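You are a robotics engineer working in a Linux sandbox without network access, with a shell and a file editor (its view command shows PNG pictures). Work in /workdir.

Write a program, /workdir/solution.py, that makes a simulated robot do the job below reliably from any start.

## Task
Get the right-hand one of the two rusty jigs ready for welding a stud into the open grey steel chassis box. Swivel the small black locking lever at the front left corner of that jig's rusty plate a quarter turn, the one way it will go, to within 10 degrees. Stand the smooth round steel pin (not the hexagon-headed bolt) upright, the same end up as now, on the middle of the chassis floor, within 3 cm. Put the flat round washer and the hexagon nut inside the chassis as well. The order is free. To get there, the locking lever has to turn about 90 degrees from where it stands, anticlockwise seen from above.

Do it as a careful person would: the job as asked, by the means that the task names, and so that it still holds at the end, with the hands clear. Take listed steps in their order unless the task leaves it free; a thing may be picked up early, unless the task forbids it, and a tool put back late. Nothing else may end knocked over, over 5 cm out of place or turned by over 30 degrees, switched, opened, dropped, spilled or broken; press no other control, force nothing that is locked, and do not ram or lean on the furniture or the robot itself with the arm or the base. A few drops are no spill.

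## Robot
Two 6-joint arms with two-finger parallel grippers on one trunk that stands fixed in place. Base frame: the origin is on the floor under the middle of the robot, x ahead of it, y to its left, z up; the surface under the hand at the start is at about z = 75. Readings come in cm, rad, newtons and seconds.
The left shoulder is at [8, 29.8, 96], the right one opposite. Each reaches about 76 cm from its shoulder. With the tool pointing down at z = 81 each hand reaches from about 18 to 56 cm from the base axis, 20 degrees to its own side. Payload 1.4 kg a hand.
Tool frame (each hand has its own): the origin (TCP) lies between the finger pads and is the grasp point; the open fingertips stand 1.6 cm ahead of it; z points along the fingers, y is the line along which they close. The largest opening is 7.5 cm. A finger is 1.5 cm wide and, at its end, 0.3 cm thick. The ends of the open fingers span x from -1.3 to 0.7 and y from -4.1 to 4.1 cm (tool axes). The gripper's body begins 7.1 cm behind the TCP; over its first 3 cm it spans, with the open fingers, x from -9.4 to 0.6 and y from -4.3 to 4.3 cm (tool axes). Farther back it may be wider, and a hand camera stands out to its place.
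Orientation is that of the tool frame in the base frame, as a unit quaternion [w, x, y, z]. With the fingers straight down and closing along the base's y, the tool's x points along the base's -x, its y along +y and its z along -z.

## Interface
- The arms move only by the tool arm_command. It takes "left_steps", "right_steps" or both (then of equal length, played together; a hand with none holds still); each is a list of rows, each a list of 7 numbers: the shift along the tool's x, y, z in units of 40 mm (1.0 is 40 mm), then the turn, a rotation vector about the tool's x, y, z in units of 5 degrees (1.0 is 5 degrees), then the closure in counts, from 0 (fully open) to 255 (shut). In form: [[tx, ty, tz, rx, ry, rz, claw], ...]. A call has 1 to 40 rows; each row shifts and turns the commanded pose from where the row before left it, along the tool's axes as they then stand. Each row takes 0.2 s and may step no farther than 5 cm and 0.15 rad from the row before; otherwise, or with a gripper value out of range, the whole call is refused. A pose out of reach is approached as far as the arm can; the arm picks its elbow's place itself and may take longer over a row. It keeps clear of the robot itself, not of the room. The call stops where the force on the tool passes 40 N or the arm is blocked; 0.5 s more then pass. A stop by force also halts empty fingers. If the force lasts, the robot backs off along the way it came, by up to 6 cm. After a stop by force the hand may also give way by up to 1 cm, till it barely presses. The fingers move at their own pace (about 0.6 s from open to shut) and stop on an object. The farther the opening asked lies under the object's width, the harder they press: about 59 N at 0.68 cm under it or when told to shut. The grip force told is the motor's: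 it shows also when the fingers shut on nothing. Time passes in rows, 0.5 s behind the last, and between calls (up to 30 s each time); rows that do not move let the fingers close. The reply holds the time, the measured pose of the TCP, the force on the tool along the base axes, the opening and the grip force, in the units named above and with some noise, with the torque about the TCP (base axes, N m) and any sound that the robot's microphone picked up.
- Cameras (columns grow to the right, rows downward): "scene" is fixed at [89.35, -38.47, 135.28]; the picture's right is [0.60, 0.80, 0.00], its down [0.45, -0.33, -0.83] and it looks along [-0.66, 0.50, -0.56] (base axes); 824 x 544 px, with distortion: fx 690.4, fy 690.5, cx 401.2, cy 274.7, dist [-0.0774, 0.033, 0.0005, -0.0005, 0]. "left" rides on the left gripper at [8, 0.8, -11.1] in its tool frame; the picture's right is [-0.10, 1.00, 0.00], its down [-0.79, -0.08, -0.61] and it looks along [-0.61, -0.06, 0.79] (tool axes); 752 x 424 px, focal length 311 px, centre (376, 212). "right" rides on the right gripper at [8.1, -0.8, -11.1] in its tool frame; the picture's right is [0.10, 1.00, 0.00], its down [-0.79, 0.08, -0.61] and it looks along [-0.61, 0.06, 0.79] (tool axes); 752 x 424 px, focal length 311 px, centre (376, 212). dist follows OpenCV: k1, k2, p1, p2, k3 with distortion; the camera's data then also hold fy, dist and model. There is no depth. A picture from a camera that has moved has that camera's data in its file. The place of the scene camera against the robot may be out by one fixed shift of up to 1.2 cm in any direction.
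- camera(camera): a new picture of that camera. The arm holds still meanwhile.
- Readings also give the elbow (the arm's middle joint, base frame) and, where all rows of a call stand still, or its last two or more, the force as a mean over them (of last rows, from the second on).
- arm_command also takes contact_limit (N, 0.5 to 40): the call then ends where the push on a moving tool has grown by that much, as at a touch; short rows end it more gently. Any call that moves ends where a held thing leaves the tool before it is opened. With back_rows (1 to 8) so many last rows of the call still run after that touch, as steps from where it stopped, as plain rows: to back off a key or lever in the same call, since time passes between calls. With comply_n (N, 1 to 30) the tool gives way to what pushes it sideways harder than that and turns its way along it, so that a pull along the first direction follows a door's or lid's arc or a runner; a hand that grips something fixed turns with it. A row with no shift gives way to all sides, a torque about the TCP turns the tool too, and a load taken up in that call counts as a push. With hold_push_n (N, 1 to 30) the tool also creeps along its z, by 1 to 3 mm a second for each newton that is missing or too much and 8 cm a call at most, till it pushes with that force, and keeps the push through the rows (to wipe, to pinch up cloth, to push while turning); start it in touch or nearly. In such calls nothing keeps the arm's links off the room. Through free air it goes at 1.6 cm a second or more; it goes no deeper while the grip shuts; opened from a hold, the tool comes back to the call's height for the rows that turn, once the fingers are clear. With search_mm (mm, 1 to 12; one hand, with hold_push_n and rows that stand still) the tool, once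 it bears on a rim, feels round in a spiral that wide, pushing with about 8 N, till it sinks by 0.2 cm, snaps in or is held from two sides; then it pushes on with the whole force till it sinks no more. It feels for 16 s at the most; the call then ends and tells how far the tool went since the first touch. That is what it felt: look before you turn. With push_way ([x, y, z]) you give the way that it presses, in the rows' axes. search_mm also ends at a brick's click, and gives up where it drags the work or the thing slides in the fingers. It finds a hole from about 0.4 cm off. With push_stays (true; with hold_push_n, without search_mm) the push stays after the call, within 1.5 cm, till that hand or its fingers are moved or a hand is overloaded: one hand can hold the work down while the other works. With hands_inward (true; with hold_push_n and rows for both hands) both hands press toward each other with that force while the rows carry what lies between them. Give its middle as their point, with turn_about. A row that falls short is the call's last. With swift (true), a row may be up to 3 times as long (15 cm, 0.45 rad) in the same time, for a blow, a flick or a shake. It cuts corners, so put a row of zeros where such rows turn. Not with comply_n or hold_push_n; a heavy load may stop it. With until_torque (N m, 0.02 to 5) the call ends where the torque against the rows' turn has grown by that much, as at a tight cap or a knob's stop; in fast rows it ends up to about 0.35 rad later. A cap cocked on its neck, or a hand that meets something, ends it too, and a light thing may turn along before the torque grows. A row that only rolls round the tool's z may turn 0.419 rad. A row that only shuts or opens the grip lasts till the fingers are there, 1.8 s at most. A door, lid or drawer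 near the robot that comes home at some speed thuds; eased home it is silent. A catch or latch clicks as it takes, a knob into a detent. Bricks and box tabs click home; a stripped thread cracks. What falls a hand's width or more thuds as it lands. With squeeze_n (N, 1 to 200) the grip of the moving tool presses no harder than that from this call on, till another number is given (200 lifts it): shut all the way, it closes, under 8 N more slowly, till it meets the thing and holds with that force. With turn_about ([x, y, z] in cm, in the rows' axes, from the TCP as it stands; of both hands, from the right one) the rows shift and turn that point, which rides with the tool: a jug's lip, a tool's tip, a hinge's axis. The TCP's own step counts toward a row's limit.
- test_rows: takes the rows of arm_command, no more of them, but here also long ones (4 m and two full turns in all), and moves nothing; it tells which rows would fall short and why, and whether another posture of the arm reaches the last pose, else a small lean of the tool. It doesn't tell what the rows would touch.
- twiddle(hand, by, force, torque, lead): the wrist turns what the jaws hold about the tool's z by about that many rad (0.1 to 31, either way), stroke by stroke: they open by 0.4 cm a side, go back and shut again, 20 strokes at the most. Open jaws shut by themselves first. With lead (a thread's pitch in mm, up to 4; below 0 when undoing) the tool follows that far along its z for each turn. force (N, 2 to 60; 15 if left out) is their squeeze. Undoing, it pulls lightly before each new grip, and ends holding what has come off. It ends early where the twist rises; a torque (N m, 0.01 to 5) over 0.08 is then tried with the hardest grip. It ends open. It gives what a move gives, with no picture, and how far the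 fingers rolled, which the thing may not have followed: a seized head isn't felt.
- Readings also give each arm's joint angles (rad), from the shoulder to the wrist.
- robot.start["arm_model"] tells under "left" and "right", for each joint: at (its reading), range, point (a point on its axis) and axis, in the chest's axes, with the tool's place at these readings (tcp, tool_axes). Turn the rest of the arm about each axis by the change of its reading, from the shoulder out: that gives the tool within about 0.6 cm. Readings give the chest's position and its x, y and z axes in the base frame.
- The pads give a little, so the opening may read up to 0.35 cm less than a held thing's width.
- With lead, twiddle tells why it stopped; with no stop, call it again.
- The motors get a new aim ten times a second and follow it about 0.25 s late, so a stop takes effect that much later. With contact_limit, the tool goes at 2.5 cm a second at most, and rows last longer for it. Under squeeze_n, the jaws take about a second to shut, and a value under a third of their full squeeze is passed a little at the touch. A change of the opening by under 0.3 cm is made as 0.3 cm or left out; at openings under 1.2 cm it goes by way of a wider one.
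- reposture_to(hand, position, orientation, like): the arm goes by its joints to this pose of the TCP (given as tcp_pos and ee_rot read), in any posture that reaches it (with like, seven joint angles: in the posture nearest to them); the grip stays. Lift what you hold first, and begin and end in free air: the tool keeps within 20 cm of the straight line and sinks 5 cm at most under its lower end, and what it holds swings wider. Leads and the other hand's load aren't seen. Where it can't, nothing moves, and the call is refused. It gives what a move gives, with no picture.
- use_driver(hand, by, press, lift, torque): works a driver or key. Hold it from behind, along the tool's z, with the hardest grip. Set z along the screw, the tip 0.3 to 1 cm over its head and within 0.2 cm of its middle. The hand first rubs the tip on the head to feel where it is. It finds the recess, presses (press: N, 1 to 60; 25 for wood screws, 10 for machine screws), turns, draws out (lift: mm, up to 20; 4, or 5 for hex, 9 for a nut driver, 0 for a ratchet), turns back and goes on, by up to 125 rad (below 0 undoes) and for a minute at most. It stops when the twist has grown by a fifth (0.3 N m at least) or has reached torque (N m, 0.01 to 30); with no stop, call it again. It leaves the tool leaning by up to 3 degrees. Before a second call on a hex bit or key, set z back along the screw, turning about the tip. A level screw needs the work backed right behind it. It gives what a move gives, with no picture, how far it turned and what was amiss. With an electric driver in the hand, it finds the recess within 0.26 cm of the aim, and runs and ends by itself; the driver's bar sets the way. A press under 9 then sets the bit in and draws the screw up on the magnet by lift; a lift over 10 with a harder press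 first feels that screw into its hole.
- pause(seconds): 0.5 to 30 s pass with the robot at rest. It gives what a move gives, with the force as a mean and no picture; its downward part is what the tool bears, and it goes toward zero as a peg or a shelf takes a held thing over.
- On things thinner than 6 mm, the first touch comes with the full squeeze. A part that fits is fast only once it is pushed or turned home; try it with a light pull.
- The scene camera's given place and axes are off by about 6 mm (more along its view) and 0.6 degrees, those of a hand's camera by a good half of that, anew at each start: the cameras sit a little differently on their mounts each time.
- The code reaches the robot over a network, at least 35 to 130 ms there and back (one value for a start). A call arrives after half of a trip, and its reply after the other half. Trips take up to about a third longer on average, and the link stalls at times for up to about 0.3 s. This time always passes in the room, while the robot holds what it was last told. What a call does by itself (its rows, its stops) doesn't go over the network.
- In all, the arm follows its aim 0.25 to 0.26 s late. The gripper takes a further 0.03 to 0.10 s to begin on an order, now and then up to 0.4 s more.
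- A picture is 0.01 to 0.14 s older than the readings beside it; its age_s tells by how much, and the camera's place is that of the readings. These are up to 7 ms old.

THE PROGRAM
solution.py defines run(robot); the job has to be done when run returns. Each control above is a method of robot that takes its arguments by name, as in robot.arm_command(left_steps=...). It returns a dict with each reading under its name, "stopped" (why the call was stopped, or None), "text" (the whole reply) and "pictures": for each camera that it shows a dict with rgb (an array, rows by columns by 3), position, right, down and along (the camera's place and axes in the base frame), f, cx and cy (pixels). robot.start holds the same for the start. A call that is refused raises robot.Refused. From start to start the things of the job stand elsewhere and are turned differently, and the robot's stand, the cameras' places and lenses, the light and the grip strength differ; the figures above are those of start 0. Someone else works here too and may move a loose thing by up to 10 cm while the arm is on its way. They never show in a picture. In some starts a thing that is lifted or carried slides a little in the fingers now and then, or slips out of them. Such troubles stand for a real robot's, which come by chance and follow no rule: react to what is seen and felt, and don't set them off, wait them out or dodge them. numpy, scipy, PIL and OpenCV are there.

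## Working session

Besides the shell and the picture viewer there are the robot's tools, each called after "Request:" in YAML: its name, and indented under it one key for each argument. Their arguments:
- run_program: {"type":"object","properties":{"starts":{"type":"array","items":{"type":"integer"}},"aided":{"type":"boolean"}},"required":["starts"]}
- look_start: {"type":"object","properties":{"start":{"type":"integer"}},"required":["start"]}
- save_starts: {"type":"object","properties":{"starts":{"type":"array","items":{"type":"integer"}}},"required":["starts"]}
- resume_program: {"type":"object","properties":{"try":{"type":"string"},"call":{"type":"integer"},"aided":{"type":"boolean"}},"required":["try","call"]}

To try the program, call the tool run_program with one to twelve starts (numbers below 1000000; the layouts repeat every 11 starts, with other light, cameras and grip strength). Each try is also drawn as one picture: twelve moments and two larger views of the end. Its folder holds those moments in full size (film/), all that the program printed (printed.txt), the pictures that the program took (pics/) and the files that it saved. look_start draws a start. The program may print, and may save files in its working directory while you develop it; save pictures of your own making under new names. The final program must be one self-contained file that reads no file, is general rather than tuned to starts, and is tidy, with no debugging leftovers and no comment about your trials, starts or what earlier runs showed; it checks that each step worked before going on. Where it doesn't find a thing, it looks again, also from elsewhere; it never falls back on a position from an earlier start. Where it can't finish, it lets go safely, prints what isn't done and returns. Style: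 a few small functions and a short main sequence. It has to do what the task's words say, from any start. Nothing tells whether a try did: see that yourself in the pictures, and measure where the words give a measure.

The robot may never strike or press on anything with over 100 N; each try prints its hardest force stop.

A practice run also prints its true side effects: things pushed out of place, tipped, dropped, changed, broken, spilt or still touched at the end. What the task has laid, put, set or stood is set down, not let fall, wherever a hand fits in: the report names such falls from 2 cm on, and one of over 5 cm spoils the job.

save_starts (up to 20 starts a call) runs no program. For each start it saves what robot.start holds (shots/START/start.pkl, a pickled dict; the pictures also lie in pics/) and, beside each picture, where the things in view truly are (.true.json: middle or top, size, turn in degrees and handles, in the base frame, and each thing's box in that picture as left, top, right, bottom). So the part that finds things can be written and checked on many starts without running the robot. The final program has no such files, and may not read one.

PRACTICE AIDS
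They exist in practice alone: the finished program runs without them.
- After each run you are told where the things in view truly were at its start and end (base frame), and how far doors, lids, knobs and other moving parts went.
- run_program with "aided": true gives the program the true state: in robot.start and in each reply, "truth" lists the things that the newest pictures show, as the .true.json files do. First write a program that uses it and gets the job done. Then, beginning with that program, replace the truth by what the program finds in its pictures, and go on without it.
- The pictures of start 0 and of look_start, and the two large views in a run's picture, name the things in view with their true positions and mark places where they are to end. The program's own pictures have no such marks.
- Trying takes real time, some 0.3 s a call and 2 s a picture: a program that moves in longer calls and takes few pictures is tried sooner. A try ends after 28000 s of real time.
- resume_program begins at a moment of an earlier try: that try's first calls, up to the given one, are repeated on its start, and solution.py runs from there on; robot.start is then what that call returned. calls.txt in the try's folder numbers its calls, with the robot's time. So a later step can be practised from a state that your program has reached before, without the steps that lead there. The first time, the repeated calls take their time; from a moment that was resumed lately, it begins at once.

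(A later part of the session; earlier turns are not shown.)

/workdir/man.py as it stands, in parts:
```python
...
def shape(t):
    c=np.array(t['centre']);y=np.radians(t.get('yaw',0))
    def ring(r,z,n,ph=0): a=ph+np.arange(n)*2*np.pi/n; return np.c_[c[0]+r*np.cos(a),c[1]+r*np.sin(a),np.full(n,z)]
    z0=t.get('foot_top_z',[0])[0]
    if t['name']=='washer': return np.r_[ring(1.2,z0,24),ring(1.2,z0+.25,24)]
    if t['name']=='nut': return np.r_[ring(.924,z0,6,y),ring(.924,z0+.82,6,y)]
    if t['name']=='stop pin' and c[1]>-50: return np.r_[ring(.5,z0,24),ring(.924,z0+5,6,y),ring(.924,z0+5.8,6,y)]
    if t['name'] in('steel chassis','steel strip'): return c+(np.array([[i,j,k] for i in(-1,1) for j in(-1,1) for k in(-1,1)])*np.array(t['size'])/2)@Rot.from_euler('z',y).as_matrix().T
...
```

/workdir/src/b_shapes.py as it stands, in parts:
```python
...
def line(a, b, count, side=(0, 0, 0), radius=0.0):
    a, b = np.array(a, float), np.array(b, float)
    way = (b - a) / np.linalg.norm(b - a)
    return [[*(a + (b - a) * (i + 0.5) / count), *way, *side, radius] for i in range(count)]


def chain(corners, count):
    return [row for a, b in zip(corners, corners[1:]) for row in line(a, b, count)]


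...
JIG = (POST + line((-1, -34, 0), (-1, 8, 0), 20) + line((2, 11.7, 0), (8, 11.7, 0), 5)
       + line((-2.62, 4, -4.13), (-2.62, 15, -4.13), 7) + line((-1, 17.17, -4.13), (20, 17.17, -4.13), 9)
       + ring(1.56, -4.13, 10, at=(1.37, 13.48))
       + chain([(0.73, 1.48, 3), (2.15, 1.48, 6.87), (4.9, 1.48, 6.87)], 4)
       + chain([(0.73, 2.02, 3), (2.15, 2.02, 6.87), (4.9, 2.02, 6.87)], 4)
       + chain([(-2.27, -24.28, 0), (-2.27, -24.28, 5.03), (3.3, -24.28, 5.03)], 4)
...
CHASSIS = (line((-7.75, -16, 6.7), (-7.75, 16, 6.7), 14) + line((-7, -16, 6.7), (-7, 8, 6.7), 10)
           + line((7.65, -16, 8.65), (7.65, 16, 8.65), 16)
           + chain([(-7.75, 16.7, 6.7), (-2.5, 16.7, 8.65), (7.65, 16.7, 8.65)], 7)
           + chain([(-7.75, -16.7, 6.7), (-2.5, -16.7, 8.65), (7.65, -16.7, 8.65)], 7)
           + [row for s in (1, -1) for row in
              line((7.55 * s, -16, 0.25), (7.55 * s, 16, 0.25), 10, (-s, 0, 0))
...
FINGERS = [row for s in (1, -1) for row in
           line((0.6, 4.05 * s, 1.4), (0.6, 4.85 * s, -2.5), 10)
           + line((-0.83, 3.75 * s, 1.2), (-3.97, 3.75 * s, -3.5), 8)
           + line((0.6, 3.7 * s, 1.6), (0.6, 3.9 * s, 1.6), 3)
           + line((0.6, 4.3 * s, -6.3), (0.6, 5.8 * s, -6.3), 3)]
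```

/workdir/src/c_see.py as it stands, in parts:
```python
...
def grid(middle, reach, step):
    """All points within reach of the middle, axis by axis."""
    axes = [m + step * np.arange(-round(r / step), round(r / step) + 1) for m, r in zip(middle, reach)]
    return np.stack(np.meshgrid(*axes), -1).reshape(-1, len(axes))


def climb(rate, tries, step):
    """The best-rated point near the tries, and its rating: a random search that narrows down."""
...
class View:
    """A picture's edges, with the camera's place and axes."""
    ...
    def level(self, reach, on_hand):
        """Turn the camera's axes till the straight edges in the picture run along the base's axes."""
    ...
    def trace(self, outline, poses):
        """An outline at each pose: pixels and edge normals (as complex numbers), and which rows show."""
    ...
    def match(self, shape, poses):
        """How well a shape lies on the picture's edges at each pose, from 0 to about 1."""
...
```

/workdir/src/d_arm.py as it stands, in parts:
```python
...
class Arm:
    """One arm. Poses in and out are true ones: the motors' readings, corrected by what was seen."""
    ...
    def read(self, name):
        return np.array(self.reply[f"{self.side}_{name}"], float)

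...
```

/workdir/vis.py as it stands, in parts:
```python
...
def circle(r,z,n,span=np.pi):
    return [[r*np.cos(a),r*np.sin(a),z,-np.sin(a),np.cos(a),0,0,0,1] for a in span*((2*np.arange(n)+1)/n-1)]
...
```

```bash
cd /workdir && cat dev_collect.py; cat lib.py; cat man.py; cat vis2.py; cat mont.py; ls runs/004_start1 runs/004_start1/pics
```

```text
import pickle
def run(robot):
    arms=[Arm(robot,'left'),Arm(robot,'right')];P=[];J=[]
    T={t['name']:t for t in robot.start['truth'][::-1]};c=np.array(T['steel chassis']['centre'])
    play=Arm.play
    def lp(s,path,pace=3.,**o):
        q0=s.read('joint angles');a0=s.aim;r=play(s,path,pace,**o);J.append((s.side,a0,q0,s.aim,s.read('joint angles'),s.read('ft_force')));return r
    Arm.play=lp
    def pic(a): P.append((a.side,robot.camera(camera=a.side)['pictures'][a.side],a.reply))
    for a in arms: a.rise();a.park()
    for a in arms:
        sg=np.sign(a.base[1])
        b=a.bearing(c);a.move([(c[0]-10*np.cos(b),c[1]-10*np.sin(b),TRAVEL)],facing(b,0));pic(a)
        rng=np.random.default_rng(1);p=np.array([32,8*sg,96.])
        for i in range(8):
            a.move([p+rng.normal(size=3)*.8],facing(a.bearing(p)+rng.normal()*.03,.3+rng.normal()*.03),1)
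        a.move([(21,12*sg,TRAVEL)],facing(0,0));pic(a)
        a.park();pic(a)
    P.append(('scene',robot.camera(camera='scene')['pictures']['scene'],None))
    pickle.dump((robot.start,P,J),open('log.pkl','wb'))
import json,pickle,glob,os,cv2,numpy as np
from scipy.spatial.transform import Rotation as Rot
from scipy.optimize import least_squares
np.set_printoptions(precision=2,suppress=True,linewidth=200)
def RC(c): 
    R=np.array([c['right'],c['down'],c['along']],float).T
    return Rot.from_matrix(R).as_matrix(),np.array(c['position'],float)
def proj(c,P,R=None,C=None):
    if R is None: R,C=RC(c)
    q=(np.atleast_2d(P)-C)@R
    K=np.array([[c['f'],0,c['cx']],[0,c.get('fy',c['f']),c['cy']],[0,0,1]])
    return cv2.projectPoints(q,np.zeros(3),np.zeros(3),K,np.array(c.get('dist',[0]*5),float))[0][:,0]
from lib import *
from kin import fk
LSD=cv2.createLineSegmentDetector()
def rays(c,uv):
    K=np.array([[c['f'],0,c['cx']],[0,c.get('fy',c['f']),c['cy']],[0,0,1]])
    q=cv2.undistortPoints(np.array(uv,float).reshape(-1,1,2),K,np.array(c.get('dist',[0]*5),float))[:,0]
    q=np.c_[q,np.ones(len(q))];return q/np.linalg.norm(q,axis=1)[:,None]
def level(c,hand=True,dbg=False):
    g=cv2.cvtColor(c['rgb'],cv2.COLOR_RGB2GRAY)
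    S=LSD.detect(g)[0][:,0]
    L=np.hypot(*(S[:,:2]-S[:,2:]).T);mid=(S[:,:2]+S[:,2:])/2
    k=L>20
    if hand: k&=~((mid[:,1]>160)&(abs(mid[:,0]-376)<110+(mid[:,1]-160)*1.1)&((abs(mid[:,0]-376)>65)|(mid[:,1]>305)))
    S,L=S[k],L[k]
    a,b=rays(c,S[:,:2]+.5),rays(c,S[:,2:]+.5)
    n=np.cross(a,b);m=a+b;m/=np.linalg.norm(m,axis=1)[:,None];ln=np.linalg.norm(n,axis=1)
    R0,_=RC(c)
    def off(w):
        R=Rot.from_rotvec(w).as_matrix()@R0
        e=(n@R.T)/np.sqrt(1.001-(m@R.T)**2)*c['f']
        return e[np.arange(len(e)),abs(e).argmin(1)]
    best=None
    for w in [np.zeros(3)]+[s*.06*e for e in np.eye(3) for s in(1,-1)]:
        for sc in (.04,.015):
            w=least_squares(lambda w:np.sqrt(L)*(lambda e:e/np.sqrt(1+e*e))(off(w)/(.4+sc*L)),w,method='lm',max_nfev=60).x
        r=least_squares(lambda w:np.sqrt(L)*(lambda e:e/np.sqrt(1+e*e))(off(w)/(.6+.004*L)),w,method='lm')
        if best is None or r.cost<best.cost: best=r
    w=best.x
    sd=np.degrees(np.sqrt(np.diag(np.linalg.inv(best.jac.T@best.jac))))*3
    return w,sd,(L*(abs(off(w))<1)).sum()
def shape(t):
    c=np.array(t['centre']);y=np.radians(t.get('yaw',0))
    def ring(r,z,n,ph=0): a=ph+np.arange(n)*2*np.pi/n; return np.c_[c[0]+r*np.cos(a),c[1]+r*np.sin(a),np.full(n,z)]
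    z0=t.get('foot_top_z',[0])[0]
    if t['name']=='washer': return np.r_[ring(1.2,z0,24),ring(1.2,z0+.25,24)]
    if t['name']=='nut': return np.r_[ring(.924,z0,6,y),ring(.924,z0+.82,6,y)]
    if t['name']=='stop pin' and c[1]>-50: return np.r_[ring(.5,z0,24),ring(.924,z0+5,6,y),ring(.924,z0+5.8,6,y)]
    if t['name'] in('steel chassis','steel strip'): return c+(np.array([[i,j,k] for i in(-1,1) for j in(-1,1) for k in(-1,1)])*np.array(t['size'])/2)@Rot.from_euler('z',y).as_matrix().T
def boxes(truth,cam):
    o=[]
    for t in truth:
        b=t.get('box') or t.get('boxes',{}).get(cam)
        if b and shape(t) is not None: o.append((t['name'],shape(t),np.array(b,float)))
    return o
if __name__=='__main__':
    import sys
    st,LOG=pickle.load(open(sys.argv[1]+'/log.pkl','rb'))
    print(LOG[2][2]['truth'][1]); print(os.listdir(sys.argv[1]+'/pics')[:5])
    for side,cam,r,a in LOG:
        c=r['pictures'][cam];w,sd,inl=level(c,cam!='scene')
        print(cam,np.array(a[side+'_tcp_pos']).round(),np.degrees(w),'tool',np.degrees(w)@Rot.from_quat(np.roll(a[side+'_ee_rot'],-1)).as_matrix(),'sd',sd,int(inl))
import cv2, numpy as np
from vis import View
def line(a,b,n,facing=(0,0,0),radius=0):
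    a,b=np.array(a,float),np.array(b,float);t=(b-a)/np.linalg.norm(b-a)
    return [[*(a+(b-a)*(i+.5)/n),*t,*facing,radius] for i in range(n)]
def rod(a,b,r,n): return line(a,b,n,radius=r)+line(a,b,n,radius=-r)
def ring(r,z,sides,n=1,near=0,at=(0,0)):
    c=np.array([(np.cos(a),np.sin(a),0) for a in np.linspace(0,2*np.pi,sides+1)])*r/np.cos(np.pi/sides)
    return sum((line(a+(*at,z),b+(*at,z),n,near*(a+b)) for a,b in zip(c,c[1:])),[])
def path(c,gap): return sum((line(a,b,max(1,round(np.linalg.norm(np.subtract(a,b))/gap))) for a,b in zip(c,c[1:])),[])
def rect(x0,x1,y0,y1,z,gap): return path([(x0,y0,z),(x1,y0,z),(x1,y1,z),(x0,y1,z),(x0,y0,z)],gap)
def place(view,model,poses):
    m=np.float32(model);poses=np.float32(poses)
    turn=np.exp(1j*poses[:,3:])
    p,t,f=((m[:,k]+1j*m[:,k+1])*turn for k in (0,3,6))
    o=poses[:,:3]-np.float32(view.C)
    P=(p.real+o[:,:1],p.imag+o[:,1:2],m[:,2]+o[:,2:]);T=(t.real,t.imag,m[:,5])
    M=np.float32(view.K@view.R.T)
    x,y,z=(r[0]*P[0]+r[1]*P[1]+r[2]*P[2] for r in M);dx,dy,dz=(r[0]*T[0]+r[1]*T[1]+r[2]*T[2] for r in M)
    z=np.maximum(z,1e-3);u=(x+1j*y)/z;d=dx+1j*dy-u*dz;n=1j*d/(abs(d)+1e-6)
    u=u+n*m[:,9]*np.float32(view.K[0,0])/z
    return np.dstack([u.real,u.imag]),n,f.real*P[0]+f.imag*P[1]+m[:,8]*P[2]<=0
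def score(view,model,poses,need=1):
    u,n,vis=place(view,model,poses)
    F=cv2.remap(view.F,u,None,cv2.INTER_LINEAR)
    a=((F[...,0]-1j*F[...,1])*n*n).real
    return (a*vis).sum(1)/vis.sum(1)
def draw(view,model,pose,S=220):
    u,d,vis=place(view,model,[pose]);u=u[0][vis[0]];c=(u.min(0)+u.max(0))/2;s=int(np.ptp(u,axis=0).max()*1.3+6)
    im=cv2.resize(cv2.getRectSubPix(view.rgb[...,::-1].copy(),(s,s),tuple(map(float,c))),(S,S),interpolation=cv2.INTER_CUBIC)
    for p in (u-c)*S/s+(S-1)/2: cv2.circle(im,tuple((p*16).astype(int)),12,(0,0,255),-1,16,4)
    return im
def full(view,items):
    im=view.rgb[...,::-1].copy()
    for model,pose in items:
        u,d,vis=place(view,model,[pose])
        for p in u[0][vis[0]]:
            if abs(p).max()<2000: cv2.circle(im,tuple((p*16).astype(int)),14,(0,0,255),-1,16,4)
    return im
rng=np.random.default_rng(0)
def cem(views,model,b,sd,n=600,it=8):
    b=np.array(b,float);sd=np.array(sd,float)
    for i in range(it):
        c=b+rng.normal(size=(n*(6 if i==0 else 1),4))*sd;c[0]=b;sc=sum(score(w,model,c) for w in views)/len(views);b=c[sc.argmax()];sd=sd*.55
    return b,sc.max()
def scan(mk,p,data,r=.3):
    p=np.array(p,float)
    for k in range(len(p)):
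        vals=p[k]+np.linspace(-r,r,13);sc=[]
        for v in vals:
            p[k]=v;m=np.float32(mk(p));sc.append(np.mean([score(w,m,[b])[0] for w,b in data]))
        p[k]=vals[np.argmax(sc)]
    return p,max(sc)
import sys,cv2,numpy as np
def mont(files,out,cols=2,scale=1.0):
    ims=[cv2.imread(f) for f in files]
    ims=[cv2.resize(i,None,fx=scale,fy=scale,interpolation=cv2.INTER_AREA if scale<1 else cv2.INTER_CUBIC) for i in ims]
    h=max(i.shape[0] for i in ims);w=max(i.shape[1] for i in ims)
    rows=(len(ims)+cols-1)//cols
    M=np.zeros((rows*h,cols*w,3),np.uint8)
    for k,i in enumerate(ims):
        cv2.putText(i,'/'.join(files[k].split('/')[-3:]),(4,12),0,0.4,(0,255,255),1)
        M[k//cols*h:k//cols*h+i.shape[0],k%cols*w:k%cols*w+i.shape[1]]=i
    cv2.imwrite(out,M)
if __name__=='__main__':
    mont(sys.argv[4:],sys.argv[1],int(sys.argv[2]),float(sys.argv[3]))
runs/004_start1:
calls.txt
film
film.png
log.pkl
pics
printed.txt
solution.py

runs/004_start1/pics:
000_left.json
000_left.png
000_right.json
000_right.png
000_scene.json
000_scene.png
008_left.json
008_left.png
023_left.json
023_left.png
025_left.json
025_left.png
028_right.json
028_right.png
041_right.json
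041_right.png
044_right.json
044_right.png
045_scene.json
045_scene.png
```

```bash
cd /workdir && p=runs/004_start7/pics; python3 mont.py v/m.png 2 1 $p/008_left.png $p/023_left.png $p/025_left.png $p/028_right.png $p/041_right.png $p/045_scene.png
```

```text
[ WARN:0@0.051] global loadsave.cpp:275 findDecoder imread_('runs/004_start7/pics/041_right.png'): can't open/read file: check file path/integrity
[ WARN:0@0.051] global loadsave.cpp:275 findDecoder imread_('runs/004_start7/pics/045_scene.png'): can't open/read file: check file path/integrity
Traceback (most recent call last):
  File "/workdir/mont.py", line 13, in <module>
    mont(sys.argv[4:],sys.argv[1],int(sys.argv[2]),float(sys.argv[3]))
    ~~~~^^^^^^^^^^^^^^^^^^^^^^^^^^^^^^^^^^^^^^^^^^^^^^^^^^^^^^^^^^^^^^
  File "/workdir/mont.py", line 4, in mont
    ims=[cv2.resize(i,None,fx=scale,fy=scale,interpolation=cv2.INTER_AREA if scale<1 else cv2.INTER_CUBIC) for i in ims]
         ~~~~~~~~~~^^^^^^^^^^^^^^^^^^^^^^^^^^^^^^^^^^^^^^^^^^^^^^^^^^^^^^^^^^^^^^^^^^^^^^^^^^^^^^^^^^^^^^^
cv2.error: OpenCV(4.12.0) /io/opencv/modules/imgproc/src/resize.cpp:4208: error: (-215:Assertion failed) !ssize.empty() in function 'resize'
```

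View /workdir/v/m.png

```text
The path /workdir/v/m.png does not exist. Please provide a valid path.
```

```bash
cd /workdir && p=runs/004_start7/pics; python3 mont.py v/m.png 2 0.9 $(ls $p/*.png | tail -n +4 | sed '6d')
```

```text
(no output)
```

View /workdir/v/m.png

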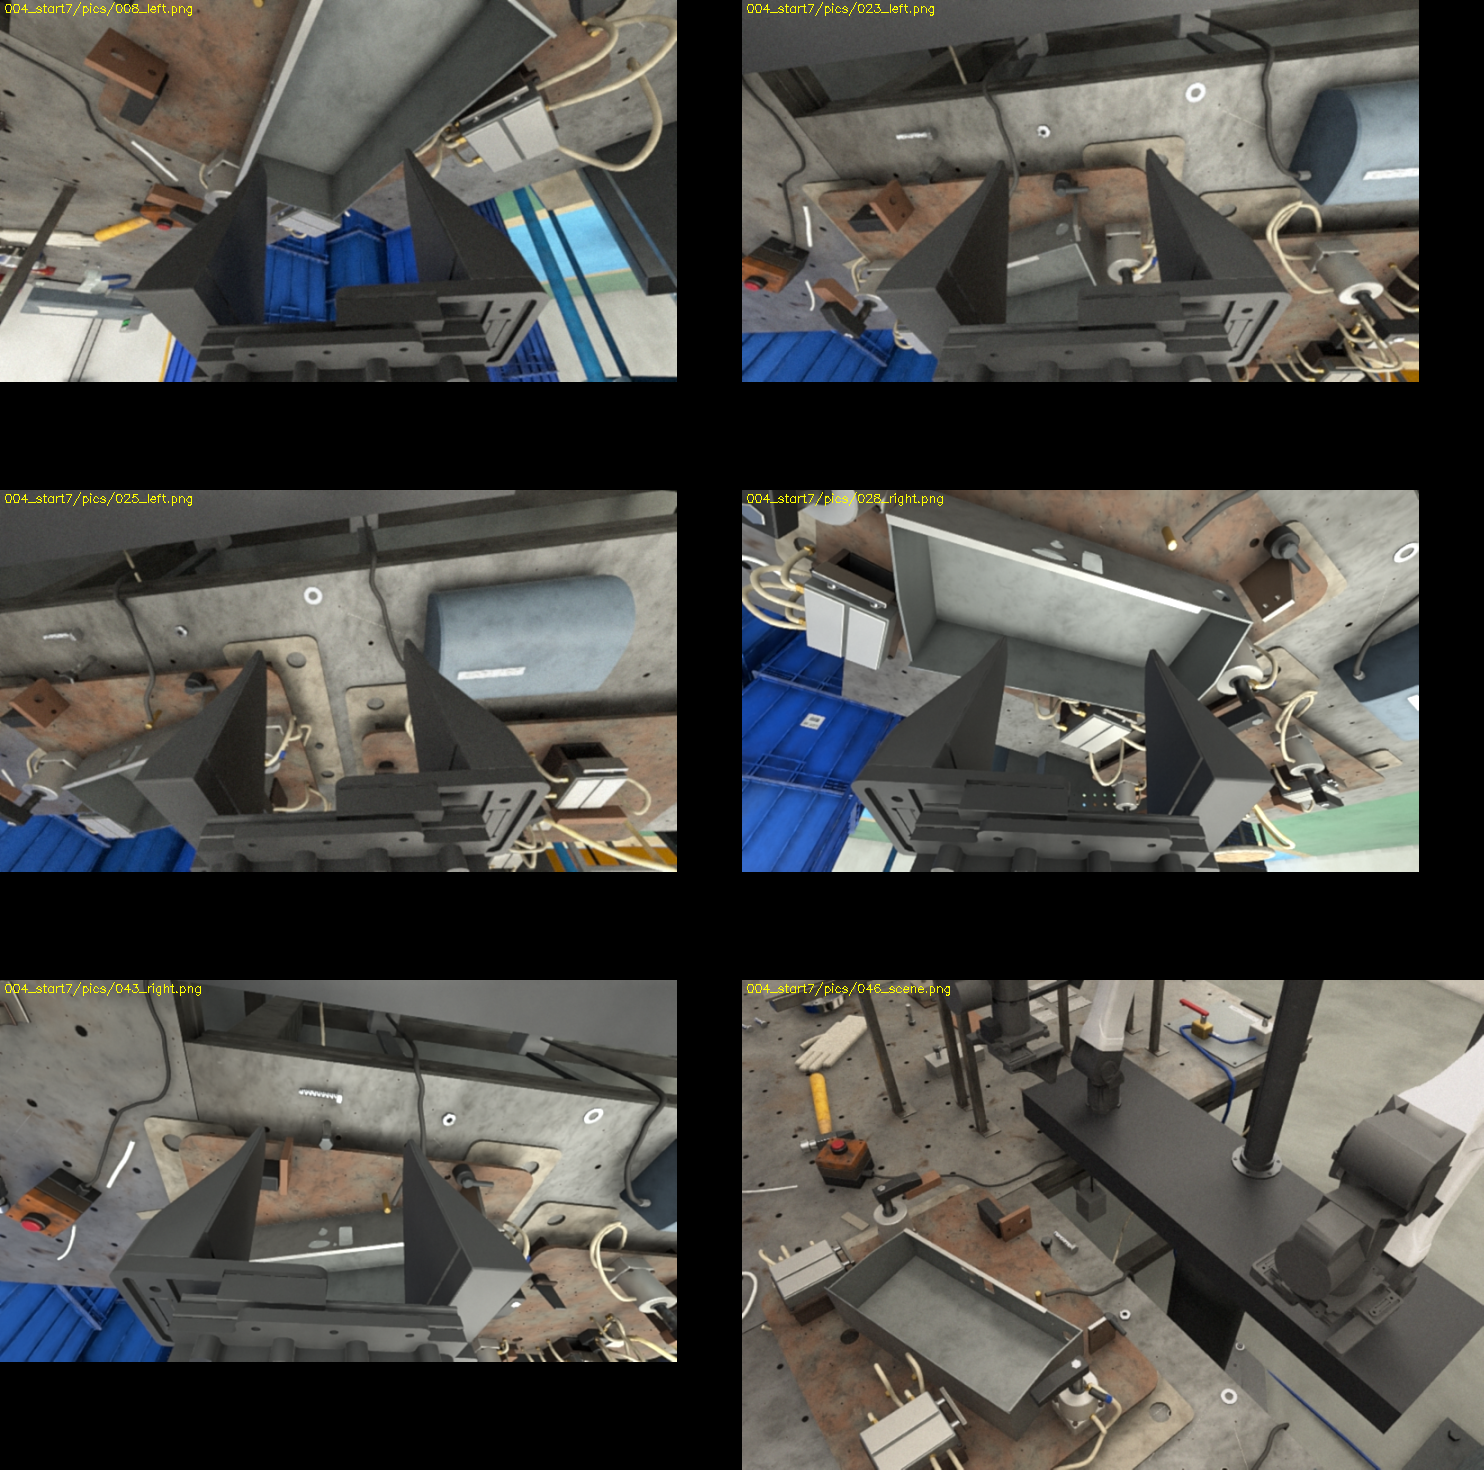

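```bash
cd /workdir && python3 - <<'E'
import re
s=open('src/b_shapes.py').read()
s=s.replace('''           + line((7.65, -16, 8.65), (7.65, 16, 8.65), 16)
           + chain([(-7.75, 16.7, 6.7), (-2.5, 16.7, 8.65), (7.65, 16.7, 8.65)], 7)
           + chain([(-7.75, -16.7, 6.7), (-2.5, -16.7, 8.65), (7.65, -16.7, 8.65)], 7)
''','''           + line((7.65, -16, 8.7), (7.65, 16, 8.7), 16)
           + chain([(-7.75, 16.7, 6.6), (-0.7, 16.7, 8.95), (7.65, 16.7, 9.0)], 7)
           + chain([(-7.75, -16.7, 6.7), (0.5, -16.7, 7.8), (7.65, -16.7, 7.8)], 7)
''')
open('src/b_shapes.py','w').write(s)
E
cat > H.py <<'E'
import glob,pickle,time,sys
exec(''.join(open(f).read()+'\n' for f in sorted(glob.glob('/workdir/src/*.py'))))
np.set_printoptions(precision=2,suppress=True,linewidth=200)
def truthposes(truth):
    T={t['name']:t for t in truth[::-1]};o={}
    if 'locking lever' in T: p=T['locking lever']['pivot'];o['jig']=np.array([p[0],p[1],80,0.])
    for n,k in (('steel chassis','chassis'),('stop pin','pin'),('nut','nut'),('washer','washer'),('bolt','bolt')):
        if n in T:
            t=T[n];c=t['centre'];o[k]=np.array([c[0],c[1],t['foot_top_z'][0],np.radians(t.get('yaw',0)+(90 if k=='chassis' else 0))])
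    return o
def full(view,items):
    im=view.rgb[...,::-1].copy()
    for model,pose in items:
        u,d,vis=view.trace(model,np.array([pose]))
        for p in u[0][vis[0]]:
            if abs(p)<2000: cv2.circle(im,(int(p.real*16),int(p.imag*16)),14,(0,0,255),-1,16,4)
    return im
def crop(view,model,pose,S=200,pad=1.4):
    u,d,vis=view.trace(model,np.array([pose]));u=u[0][vis[0]];u=np.c_[u.real,u.imag];c=(u.min(0)+u.max(0))/2;s=int(min(np.ptp(u,axis=0).max()*pad+8,400))
    c=np.clip(c,0,900)
    im=cv2.resize(cv2.getRectSubPix(view.rgb[...,::-1].copy(),(s,s),tuple(map(float,c))),(S,S),interpolation=cv2.INTER_CUBIC)
    for p in (u-c)*S/s+(S-1)/2:
        if abs(p).max()<2000: cv2.circle(im,tuple((p*16).astype(int)),12,(0,0,255),-1,16,4)
    return im
def sheet(ims,cols,out,scale=1):
    h=max(i.shape[0] for i in ims);w=max(i.shape[1] for i in ims)
    M=np.zeros(((len(ims)+cols-1)//cols*h,cols*w,3),np.uint8)
    for k,i in enumerate(ims): M[k//cols*h:k//cols*h+i.shape[0],k%cols*w:k%cols*w+i.shape[1]]=i
    cv2.imwrite(out,cv2.resize(M,None,fx=scale,fy=scale,interpolation=cv2.INTER_AREA))
E
cat > t10.py <<'E'
from H import *
ims=[]
for n in (1,4,7,8,9):
    st,P,J=pickle.load(open(f'runs/004_start{n}/log.pkl','rb'));T=truthposes(st['truth'])
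    if n==1: print(T)
    for cam,pic,rep in P:
        t0=time.time();v=View(pic);a0=v.axes.copy();v.level(0.1 if cam!='scene' else 0.04,cam!='scene');t1=time.time()
        w=Rotation.from_matrix(a0.T@v.axes).as_rotvec(degrees=True)
        j,s=climb(lambda p:v.match([JIG],p),grid(T['jig'],(3,3,3,0),.3),(.2,.2,.2,0))
        c,sc=climb(lambda p:v.match([CHASSIS],p),grid(T['chassis'],(3,3,3,0),.3),(.2,.2,.2,0))
        print(n,cam,w,'jig',(j-T['jig'])[:3],round(s,2),'ch',(c-T['chassis'])[:3],round(sc,2),'t %.1f %.1f'%(t1-t0,time.time()-t1))
E
python3 t10.py
```

```text
{'jig': array([34.8,  7.3, 80. ,  0. ]), 'chassis': array([49.5, -6.5, 80. ,  0. ]), 'pin': array([31.2 , -4.1 , 75.  ,  1.15]), 'nut': array([ 26.  , -12.8 ,  75.  ,  -0.96]), 'washer': array([33.5 , 27.6 , 75.  ,  1.34]), 'bolt': array([ 28.  , -19.3 ,  75.  ,  -1.57])}
1 left [4.36 0.17 1.11] jig [-0.23 -0.55  0.39] 0.2 ch [-0.21 -1.15 -0.2 ] 0.65 t 0.4 0.7
1 left [2.13 2.17 2.39] jig [-0.43 -0.63 -0.13] 0.66 ch [-0.17 -0.96 -0.41] 0.45 t 0.4 0.7
1 left [ 3.86 -0.09  0.94] jig [-0.49 -0.1  -0.91] 0.58 ch [-0.09 -0.38 -1.2 ] 0.46 t 0.3 0.7
1 right [-0.49 -2.42 -0.09] jig [ 0.71 -0.43 -0.27] 0.46 ch [ 0.73 -0.58 -0.27] 0.76 t 0.3 0.5
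1 right [-2.12 -1.63  0.52] jig [ 0.49 -0.47  0.23] 0.77 ch [ 0.51 -1.81  0.19] 0.39 t 0.5 0.7
1 right [-1.14 -2.08 -0.08] jig [ 0.58 -0.37 -0.07] 0.55 ch [ 0.69 -0.42 -0.09] 0.5 t 0.3 0.4
1 scene [-0.25 -0.08 -0.93] jig [ 1.08 -0.44  0.78] 0.49 ch [ 1.05 -0.47  0.72] 0.92 t 0.4 0.2
4 left [-0.22 -0.24  2.33] jig [-0.74 -0.64 -0.16] 0.16 ch [-0.62  0.38  0.72] 0.64 t 0.2 0.2
4 left [-1.31 -0.41  2.02] jig [-0.36 -0.06  1.19] 0.63 ch [-0.08 -0.35  0.93] 0.4 t 0.3 0.3
4 left [-0.74 -0.72  2.07] jig [-0.4  -0.3   1.18] 0.6 ch [ 0.23 -1.34  0.75] 0.4 t 0.2 0.3
4 right [ 4.56  1.76 -1.85] jig [-1.19  1.23 -0.71] 0.46 ch [-1.16  1.2  -0.81] 0.73 t 0.3 0.6
4 right [ 3.67 -0.64 -3.62] jig [-1.19  1.45 -0.68] 0.64 ch [ 0.29  0.66 -1.95] 0.37 t 0.3 0.3
4 right [ 3.85  2.31 -1.77] jig [-0.77  1.31 -0.82] 0.5 ch [-1.02  0.85 -0.67] 0.33 t 0.2 0.5
4 scene [-0.15 -0.1   0.2 ] jig [ 1.26 -0.42  0.64] 0.47 ch [ 1.13 -0.34  0.56] 0.77 t 0.9 0.4
7 left [-0.83 -2.14  0.24] jig [-0.3   0.14  1.05] 0.14 ch [-0.35 -1.03 -0.02] 0.62 t 0.4 0.7
7 left [ 0.45 -2.28 -0.2 ] jig [ 0.08 -0.65 -0.19] 0.61 ch [ 1.25 -0.74 -1.35] 0.28 t 0.5 0.5
7 left [-1.69 -2.98 -0.28] jig [ 0.12 -0.85  0.44] 0.62 ch [-0.96  0.48  1.32] 0.35 t 0.2 0.6
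7 right [-0.16  1.23 -1.44] jig [-0.26  0.13 -0.05] 0.39 ch [-0.13  0.39 -0.41] 0.71 t 0.5 0.4
7 right [-0.25  1.26 -1.24] jig [-0.18  0.15 -0.1 ] 0.64 ch [-0.25 -0.59  0.06] 0.34 t 0.2 0.3
7 right [-0.62  1.29 -1.48] jig [-0.27 -0.35  0.15] 0.48 ch [-0.54 -0.96  0.46] 0.31 t 0.2 0.3
7 scene [-0.    0.31 -0.27] jig [1.55 0.55 1.82] 0.51 ch [1.47 0.52 1.67] 0.84 t 0.4 0.3
8 left [ 0.6  -0.46 -0.73] jig [-0.43 -0.28  0.59] 0.21 ch [-0.39 -0.6   0.27] 0.71 t 0.2 0.4
8 left [ 0.92  0.09 -0.54] jig [-0.24 -0.43  0.25] 0.63 ch [-2.96 -0.8   2.42] 0.28 t 0.2 0.3
8 left [-0.15 -1.18 -1.12] jig [-0.17 -0.47  0.62] 0.62 ch [-0.4  -0.07  0.84] 0.41 t 0.2 0.3
8 right [ 1.06 -0.26 -2.29] jig [ 0.3  -0.16 -0.18] 0.42 ch [ 0.42 -0.08 -0.33] 0.7 t 0.3 0.3
8 right [-0.53 -0.55 -2.49] jig [ 0.26 -0.32  0.14] 0.73 ch [ 0.85 -0.5  -0.35] 0.34 t 0.3 0.3
8 right [ 0.19 -0.03 -2.38] jig [ 0.3  -0.21 -0.19] 0.56 ch [ 0.85 -0.28 -0.07] 0.46 t 0.2 0.3
8 scene [ 0.19 -0.34  0.15] jig [-0.07  0.12  0.7 ] 0.46 ch [-0.14  0.16  0.68] 0.84 t 0.5 0.3
9 left [ 0.45 -1.89  5.12] jig [-0.75 -0.18  0.77] 0.19 ch [-0.75 -0.58  0.48] 0.73 t 0.3 0.5
9 left [-1.13 -2.19  4.56] jig [ 0.21 -0.82  0.9 ] 0.68 ch [ 0.4  -1.13  0.75] 0.53 t 0.2 0.3
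9 left [-0.36 -2.47  4.53] jig [ 0.29 -0.67  0.6 ] 0.62 ch [ 0.56 -1.15  0.33] 0.45 t 0.2 0.3
9 right [ 0.23 -1.03  3.26] jig [ 0.11 -0.61  0.39] 0.49 ch [ 0.2  -0.55  0.17] 0.7 t 0.5 0.5
9 right [ 0.34 -1.06  3.07] jig [-0.04 -0.57  0.52] 0.69 ch [-0.06  3.27  0.47] 0.37 t 0.2 0.3
9 right [-0.29 -0.71  3.13] jig [-0.   -0.68  0.26] 0.67 ch [ 0.02 -0.79  0.28] 0.59 t 0.2 0.3
9 scene [-0.05 -0.37  0.14] jig [0.59 0.44 0.97] 0.56 ch [0.73 0.47 1.38] 0.83 t 0.5 0.2
```

```bash
cd /workdir && cat > t11.py <<'E'
from H import *
np.set_printoptions(precision=1)
for n in (1,4,7):
    st,P,J=pickle.load(open(f'runs/004_start{n}/log.pkl','rb'))
    for side in('left','right'):
        K=[j for j in J if j[0]==side][3:11]
        print(n,side)
        if n==1:
          for s,a0,q0,a1,q1,f in K:
            k=[0,1,3,4,5,6]
            print('  daim',1000*(a1-a0)[k],'dq',1000*(q1-q0)[k],'lag',1000*(a1-q1)[k],f)
        L=np.array([1000*(j[3]-j[4])[[0,1,3,4,5,6]] for j in K]);print('  max',L.max(0),'min',L.min(0))
E
python3 t11.py
```

```text
1 left
  daim [ -18.1 -656.9 1110.5 -480.1  -19.7  -58.1] dq [ -11. -639. 1110. -477.  -18.  -59.] lag [-2.1 -7.3  0.9 -1.7 -1.9 -2.2] [ 3.8 -2.8  0.5]
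  daim [ 25.4  44.7 -61.7  34.8  24.   71.5] dq [ 16.  27. -45.  23.  16.  63.] lag [  7.3  10.4 -15.8  10.1   6.1   6.3] [-2.   2.7 -1.8]
  daim [-13.7  -6.6  47.  -17.1  -8.6 -28.2] dq [ -3.   0.  28.  -7.  -2. -23.] lag [-3.4  3.7  3.3  0.  -0.5  1.1] [-1.5  0.1  1.1]
  daim [  0.3  15.9 -32.    9.6  -5.4 -17.5] dq [ -2.  10. -18.   7.  -1. -14.] lag [ -1.1   9.6 -10.8   2.6  -4.9  -2.4] [-2.8  1.5 -1.2]
  daim [  14.4   58.7 -126.8  141.7   17.2   65.8] dq [   7.   54. -119.  133.    8.   58.] lag [  6.3  14.3 -18.6  11.3   4.2   5.4] [-2.3  3.1 -1.4]
  daim [  29.7 -123.9  207.4 -171.2    4.7    4.8] dq [  26.  -99.  184. -154.    2.    3.] lag [  9.9 -10.6   4.8  -5.9   6.9   7.2] [ 2.5 -1.8  2.2]
  daim [ -43.9   98.6 -114.7    3.3    3.9   10.3] dq [-33.  75. -93.  -8.   7.  11.] lag [ -0.9  13.  -16.9   5.4   3.9   6.5] [-3.8  2.5 -0.9]
  daim [  9.3 -27.2  71.1 -28.3 -14.8 -44.5] dq [  7.  -7.  53. -21.  -3. -32.] lag [ 1.4 -7.1  1.3 -1.9 -7.9 -6. ] [ 2.7 -3.1  1.8]
  max [ 9.9 14.3  4.8 11.3  6.9  7.2] min [ -3.4 -10.6 -18.6  -5.9  -7.9  -6. ]
1 right
  daim [ 217.8 -392.8  692.1 -476.1   16.1   47.4] dq [ 216. -364.  667. -471.   16.   45.] lag [  2.7 -16.7  10.1  -6.5   3.8   0.3] [2.5 0.6 0.9]
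  daim [-28.1  -8.   -1.1  27.2 -24.6 -74.2] dq [-22. -13.   8.  16. -12. -68.] lag [ -3.4 -11.8   1.    4.8  -8.8  -5.9] [ 0.3  1.4 -0.7]
  daim [ 26.6  35.6  -2.3 -10.1  12.6  40.5] dq [19. 16.  0. -5.  3. 26.] lag [ 4.2  7.8 -1.3 -0.4  0.7  8.6] [-1.3 -2.3  0.1]
  daim [-17.5  -4.   -8.7   6.    0.4   1. ] dq [-14.   0.  -1.   1.  -1.   2.] lag [ 0.7  3.8 -9.   4.6  2.1  7.6] [-1.3 -1.7 -0.8]
  daim [   3.6   46.2 -111.4  138.9  -11.9  -48.5] dq [   3.   44. -112.  138.   -7.  -35.] lag [ 1.4  6.  -8.3  5.5 -2.8 -5.9] [-2.1 -2.9 -1.1]
  daim [  31.4 -119.9  201.5 -169.5   13.7   53.4] dq [  32. -102.  185. -157.   10.   45.] lag [  0.7 -11.9   8.2  -7.    0.9   2.4] [3.3 1.7 1.5]
  daim [ -81.4   64.4  -73.3   -2.   -42.5 -129.5] dq [ -77.   44.  -54.  -10.  -35. -122.] lag [ -3.6   8.5 -11.1   1.   -6.6  -5. ] [-3.3 -1.5 -1.5]
  daim [ 34.6  -5.5  45.1 -25.4  28.9  86.2] dq [ 30.   0.  28. -21.  19.  74.] lag [ 1.   2.9  6.  -3.4  3.3  7.2] [1.3 0.4 1. ]
  max [ 4.2  8.5 10.1  5.5  3.8  8.6] min [ -3.6 -16.7 -11.1  -7.   -8.8  -5.9]
4 left
  max [ 7.3 10.4 10.5  6.5  2.2  8.6] min [ -5.  -14.8 -14.1 -10.2  -8.9  -7.7]
4 right
  max [ 5.8  5.8 17.8  7.1  5.9 10.8] min [ -5.2 -18.1  -6.4 -11.5  -3.4  -3.9]
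7 left
  max [10.3 15.4  8.9 15.4 13.  18.6] min [  0.8 -12.3 -19.5  -7.4  -1.    2.3]
7 right
  max [ 5.1 12.8  8.8  3.6  4.4  6.5] min [ -5.8  -9.8 -13.2 -10.3  -8.7  -6.7]
```

```bash
cd /workdir && cat > t12.py <<'E'
from H import *
class R: pass
ims=[]
for n in (1,4,7,8,9):
    st,P,J=pickle.load(open(f'runs/004_start{n}/log.pkl','rb'));r=R();r.start=st
    for side in('left','right'):
        a=Arm(r,side);vs=[View(p) for c,p,_ in P if c==side]+[View(st['pictures'][side])]
        o=[]
        for v in vs:
            v.place,v.axes=a.eye,a.eye_axes
            d,s=climb(lambda p:v.match([FINGERS],p),grid((0,0,0,0),(.8,.8,.8,0),.1),(.1,.1,.1,0));o+=[d[:3],round(s,2)]
        d,s=climb(lambda p:np.mean([v.match([FINGERS],p) for v in vs],0),grid((0,0,0,0),(.8,.8,.8,0),.1),(.1,.1,.1,0))
        print(n,side,a.eye,'all',d[:3],round(s,2),'|',*o)
        ims.append(full(vs[1],[(FINGERS,d)])[140:360,130:630])
sheet(ims,3,'v/m.png')
E
python3 t12.py
```

```text
1 left [  8.01   0.78 -11.12] all [-0.47 -0.04  0.04] 0.64 | [-0.46 -0.05  0.02] 0.66 [-0.47 -0.04  0.04] 0.68 [-0.46 -0.04  0.03] 0.6 [-0.49 -0.04  0.05] 0.63
1 right [  8.04  -0.75 -10.98] all [-0.28 -0.03  0.19] 0.64 | [-0.28 -0.03  0.19] 0.64 [-0.3  -0.03  0.4 ] 0.62 [-0.3  -0.03  0.2 ] 0.65 [-0.28 -0.03  0.18] 0.71
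4 left [  8.01   0.71 -11.12] all [ 0.4  -0.   -1.02] 0.59 | [ 0.37 -0.01 -0.87] 0.66 [ 0.39  0.01 -1.01] 0.62 [ 0.4   0.01 -1.02] 0.51 [ 0.4  -0.01 -1.02] 0.61
4 right [  8.07  -0.79 -10.98] all [-0.11  0.41  0.17] 0.63 | [-0.1   0.42  0.16] 0.64 [-0.11  0.42  0.17] 0.58 [-0.13  0.44  0.38] 0.64 [-0.11  0.42  0.34] 0.66
7 left [  8.     0.71 -11.12] all [-0.05 -0.37  0.07] 0.62 | [-0.08 -0.37  0.09] 0.59 [-0.05 -0.37  0.07] 0.64 [-0.04 -0.35  0.06] 0.59 [-0.05 -0.37  0.07] 0.7
7 right [  8.08  -0.83 -10.97] all [ 0.08 -0.15  0.38] 0.63 | [ 0.09 -0.14  0.37] 0.7 [ 0.1  -0.15  0.21] 0.57 [ 0.11 -0.15  0.21] 0.57 [ 0.08 -0.15  0.38] 0.73
8 left [  8.05   0.83 -11.15] all [ 0.05 -0.26 -0.31] 0.61 | [ 0.05 -0.26 -0.31] 0.66 [ 0.05 -0.26 -0.31] 0.68 [ 0.07 -0.27 -0.41] 0.59 [ 0.02 -0.26 -0.29] 0.55
8 right [  8.02  -0.8  -10.97] all [-0.36 -0.41  0.13] 0.68 | [-0.35 -0.41  0.12] 0.65 [-0.36 -0.4   0.13] 0.62 [-0.37 -0.41  0.13] 0.68 [-0.37 -0.41  0.16] 0.77
9 left [  7.97   0.83 -11.11] all [-0.39 -0.07 -0.37] 0.69 | [-0.39 -0.07 -0.37] 0.72 [-0.41 -0.06 -0.36] 0.71 [-0.39 -0.07 -0.36] 0.65 [-0.37 -0.07 -0.46] 0.71
9 right [  8.05  -0.82 -10.98] all [ 0.01 -0.31 -0.39] 0.66 | [ 0.01 -0.31 -0.39] 0.65 [ 0.02 -0.31 -0.39] 0.63 [ 0.01 -0.31 -0.38] 0.65 [ 0.01 -0.31 -0.39] 0.73
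```

View /workdir/v/m.png

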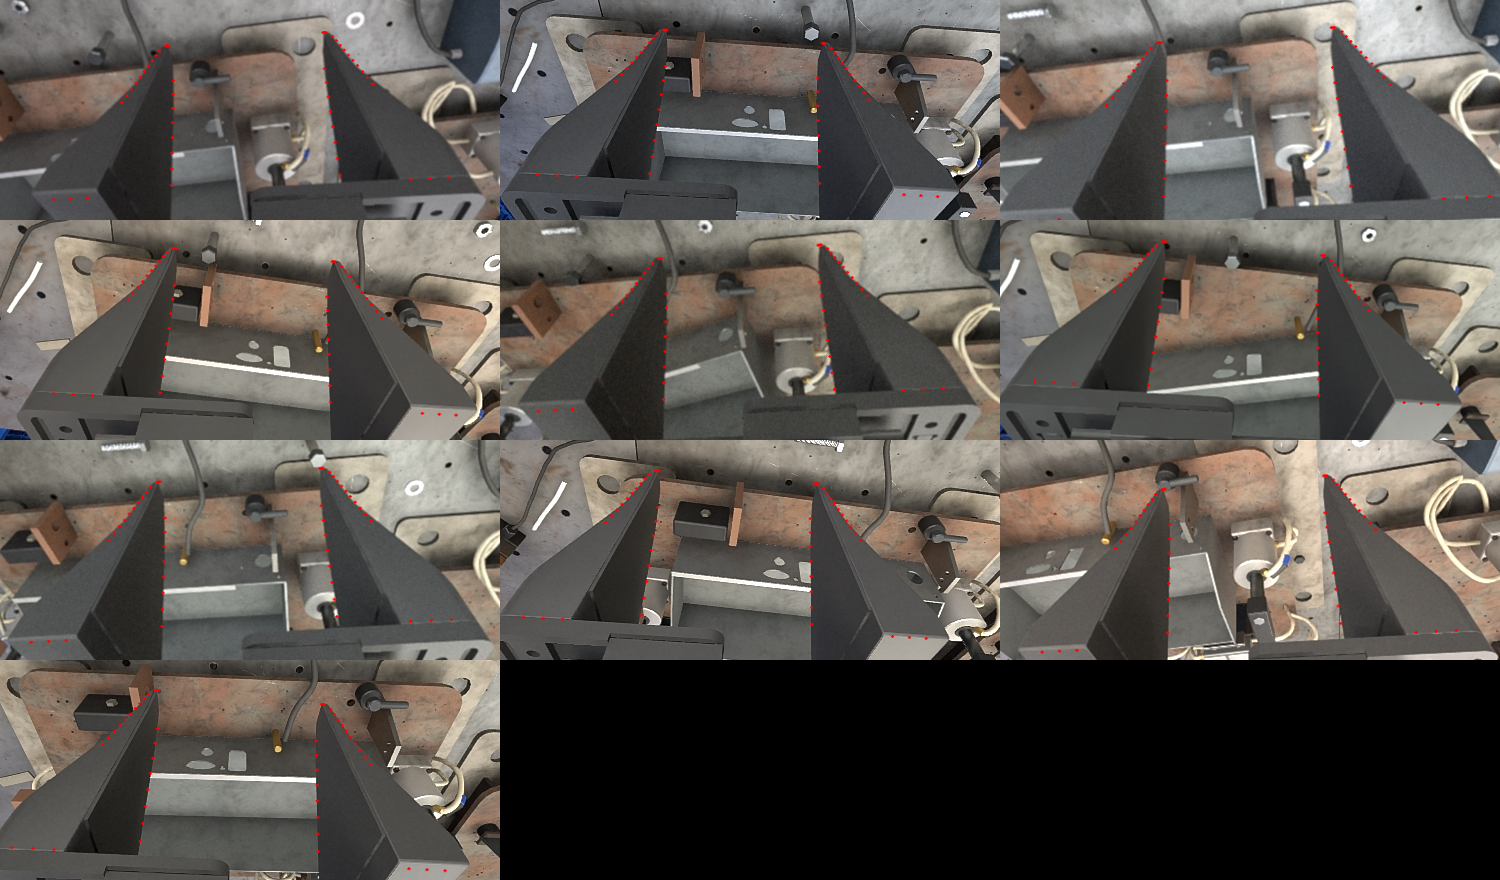

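```bash
cd /workdir && cat > t13.py <<'E'
from H import *
class R: pass
ims=[]
for n,side in ((1,'left'),(8,'right')):
    st,P,J=pickle.load(open(f'runs/004_start{n}/log.pkl','rb'));r=R();r.start=st
    a=Arm(r,side);vs=[View(p) for c,p,_ in P if c==side]+[View(st['pictures'][side])]
    for v in vs: v.place,v.axes=a.eye,a.eye_axes
    d,s=climb(lambda p:np.mean([v.match([FINGERS],p) for v in vs],0),grid((0,0,0,0),(.8,.8,.8,0),.1),(.1,.1,.1,0))
    im=np.mean([v.rgb for v in vs],0)[...,::-1];im=np.uint8(255*(im/255)**.6)
    S=3;im=cv2.resize(im[140:380,130:630],None,fx=S,fy=S,interpolation=cv2.INTER_CUBIC)
    u=vs[0].trace(FINGERS,d[None])[0][0]
    for p in u: cv2.circle(im,(int(((p.real-130+.5)*S-.5)*16),int(((p.imag-140+.5)*S-.5)*16)),20,(0,0,255),-1,16,4)
    ims.append(im)
sheet(ims,1,'v/m.png')
E
python3 t13.py
```

```text
(no output)
```

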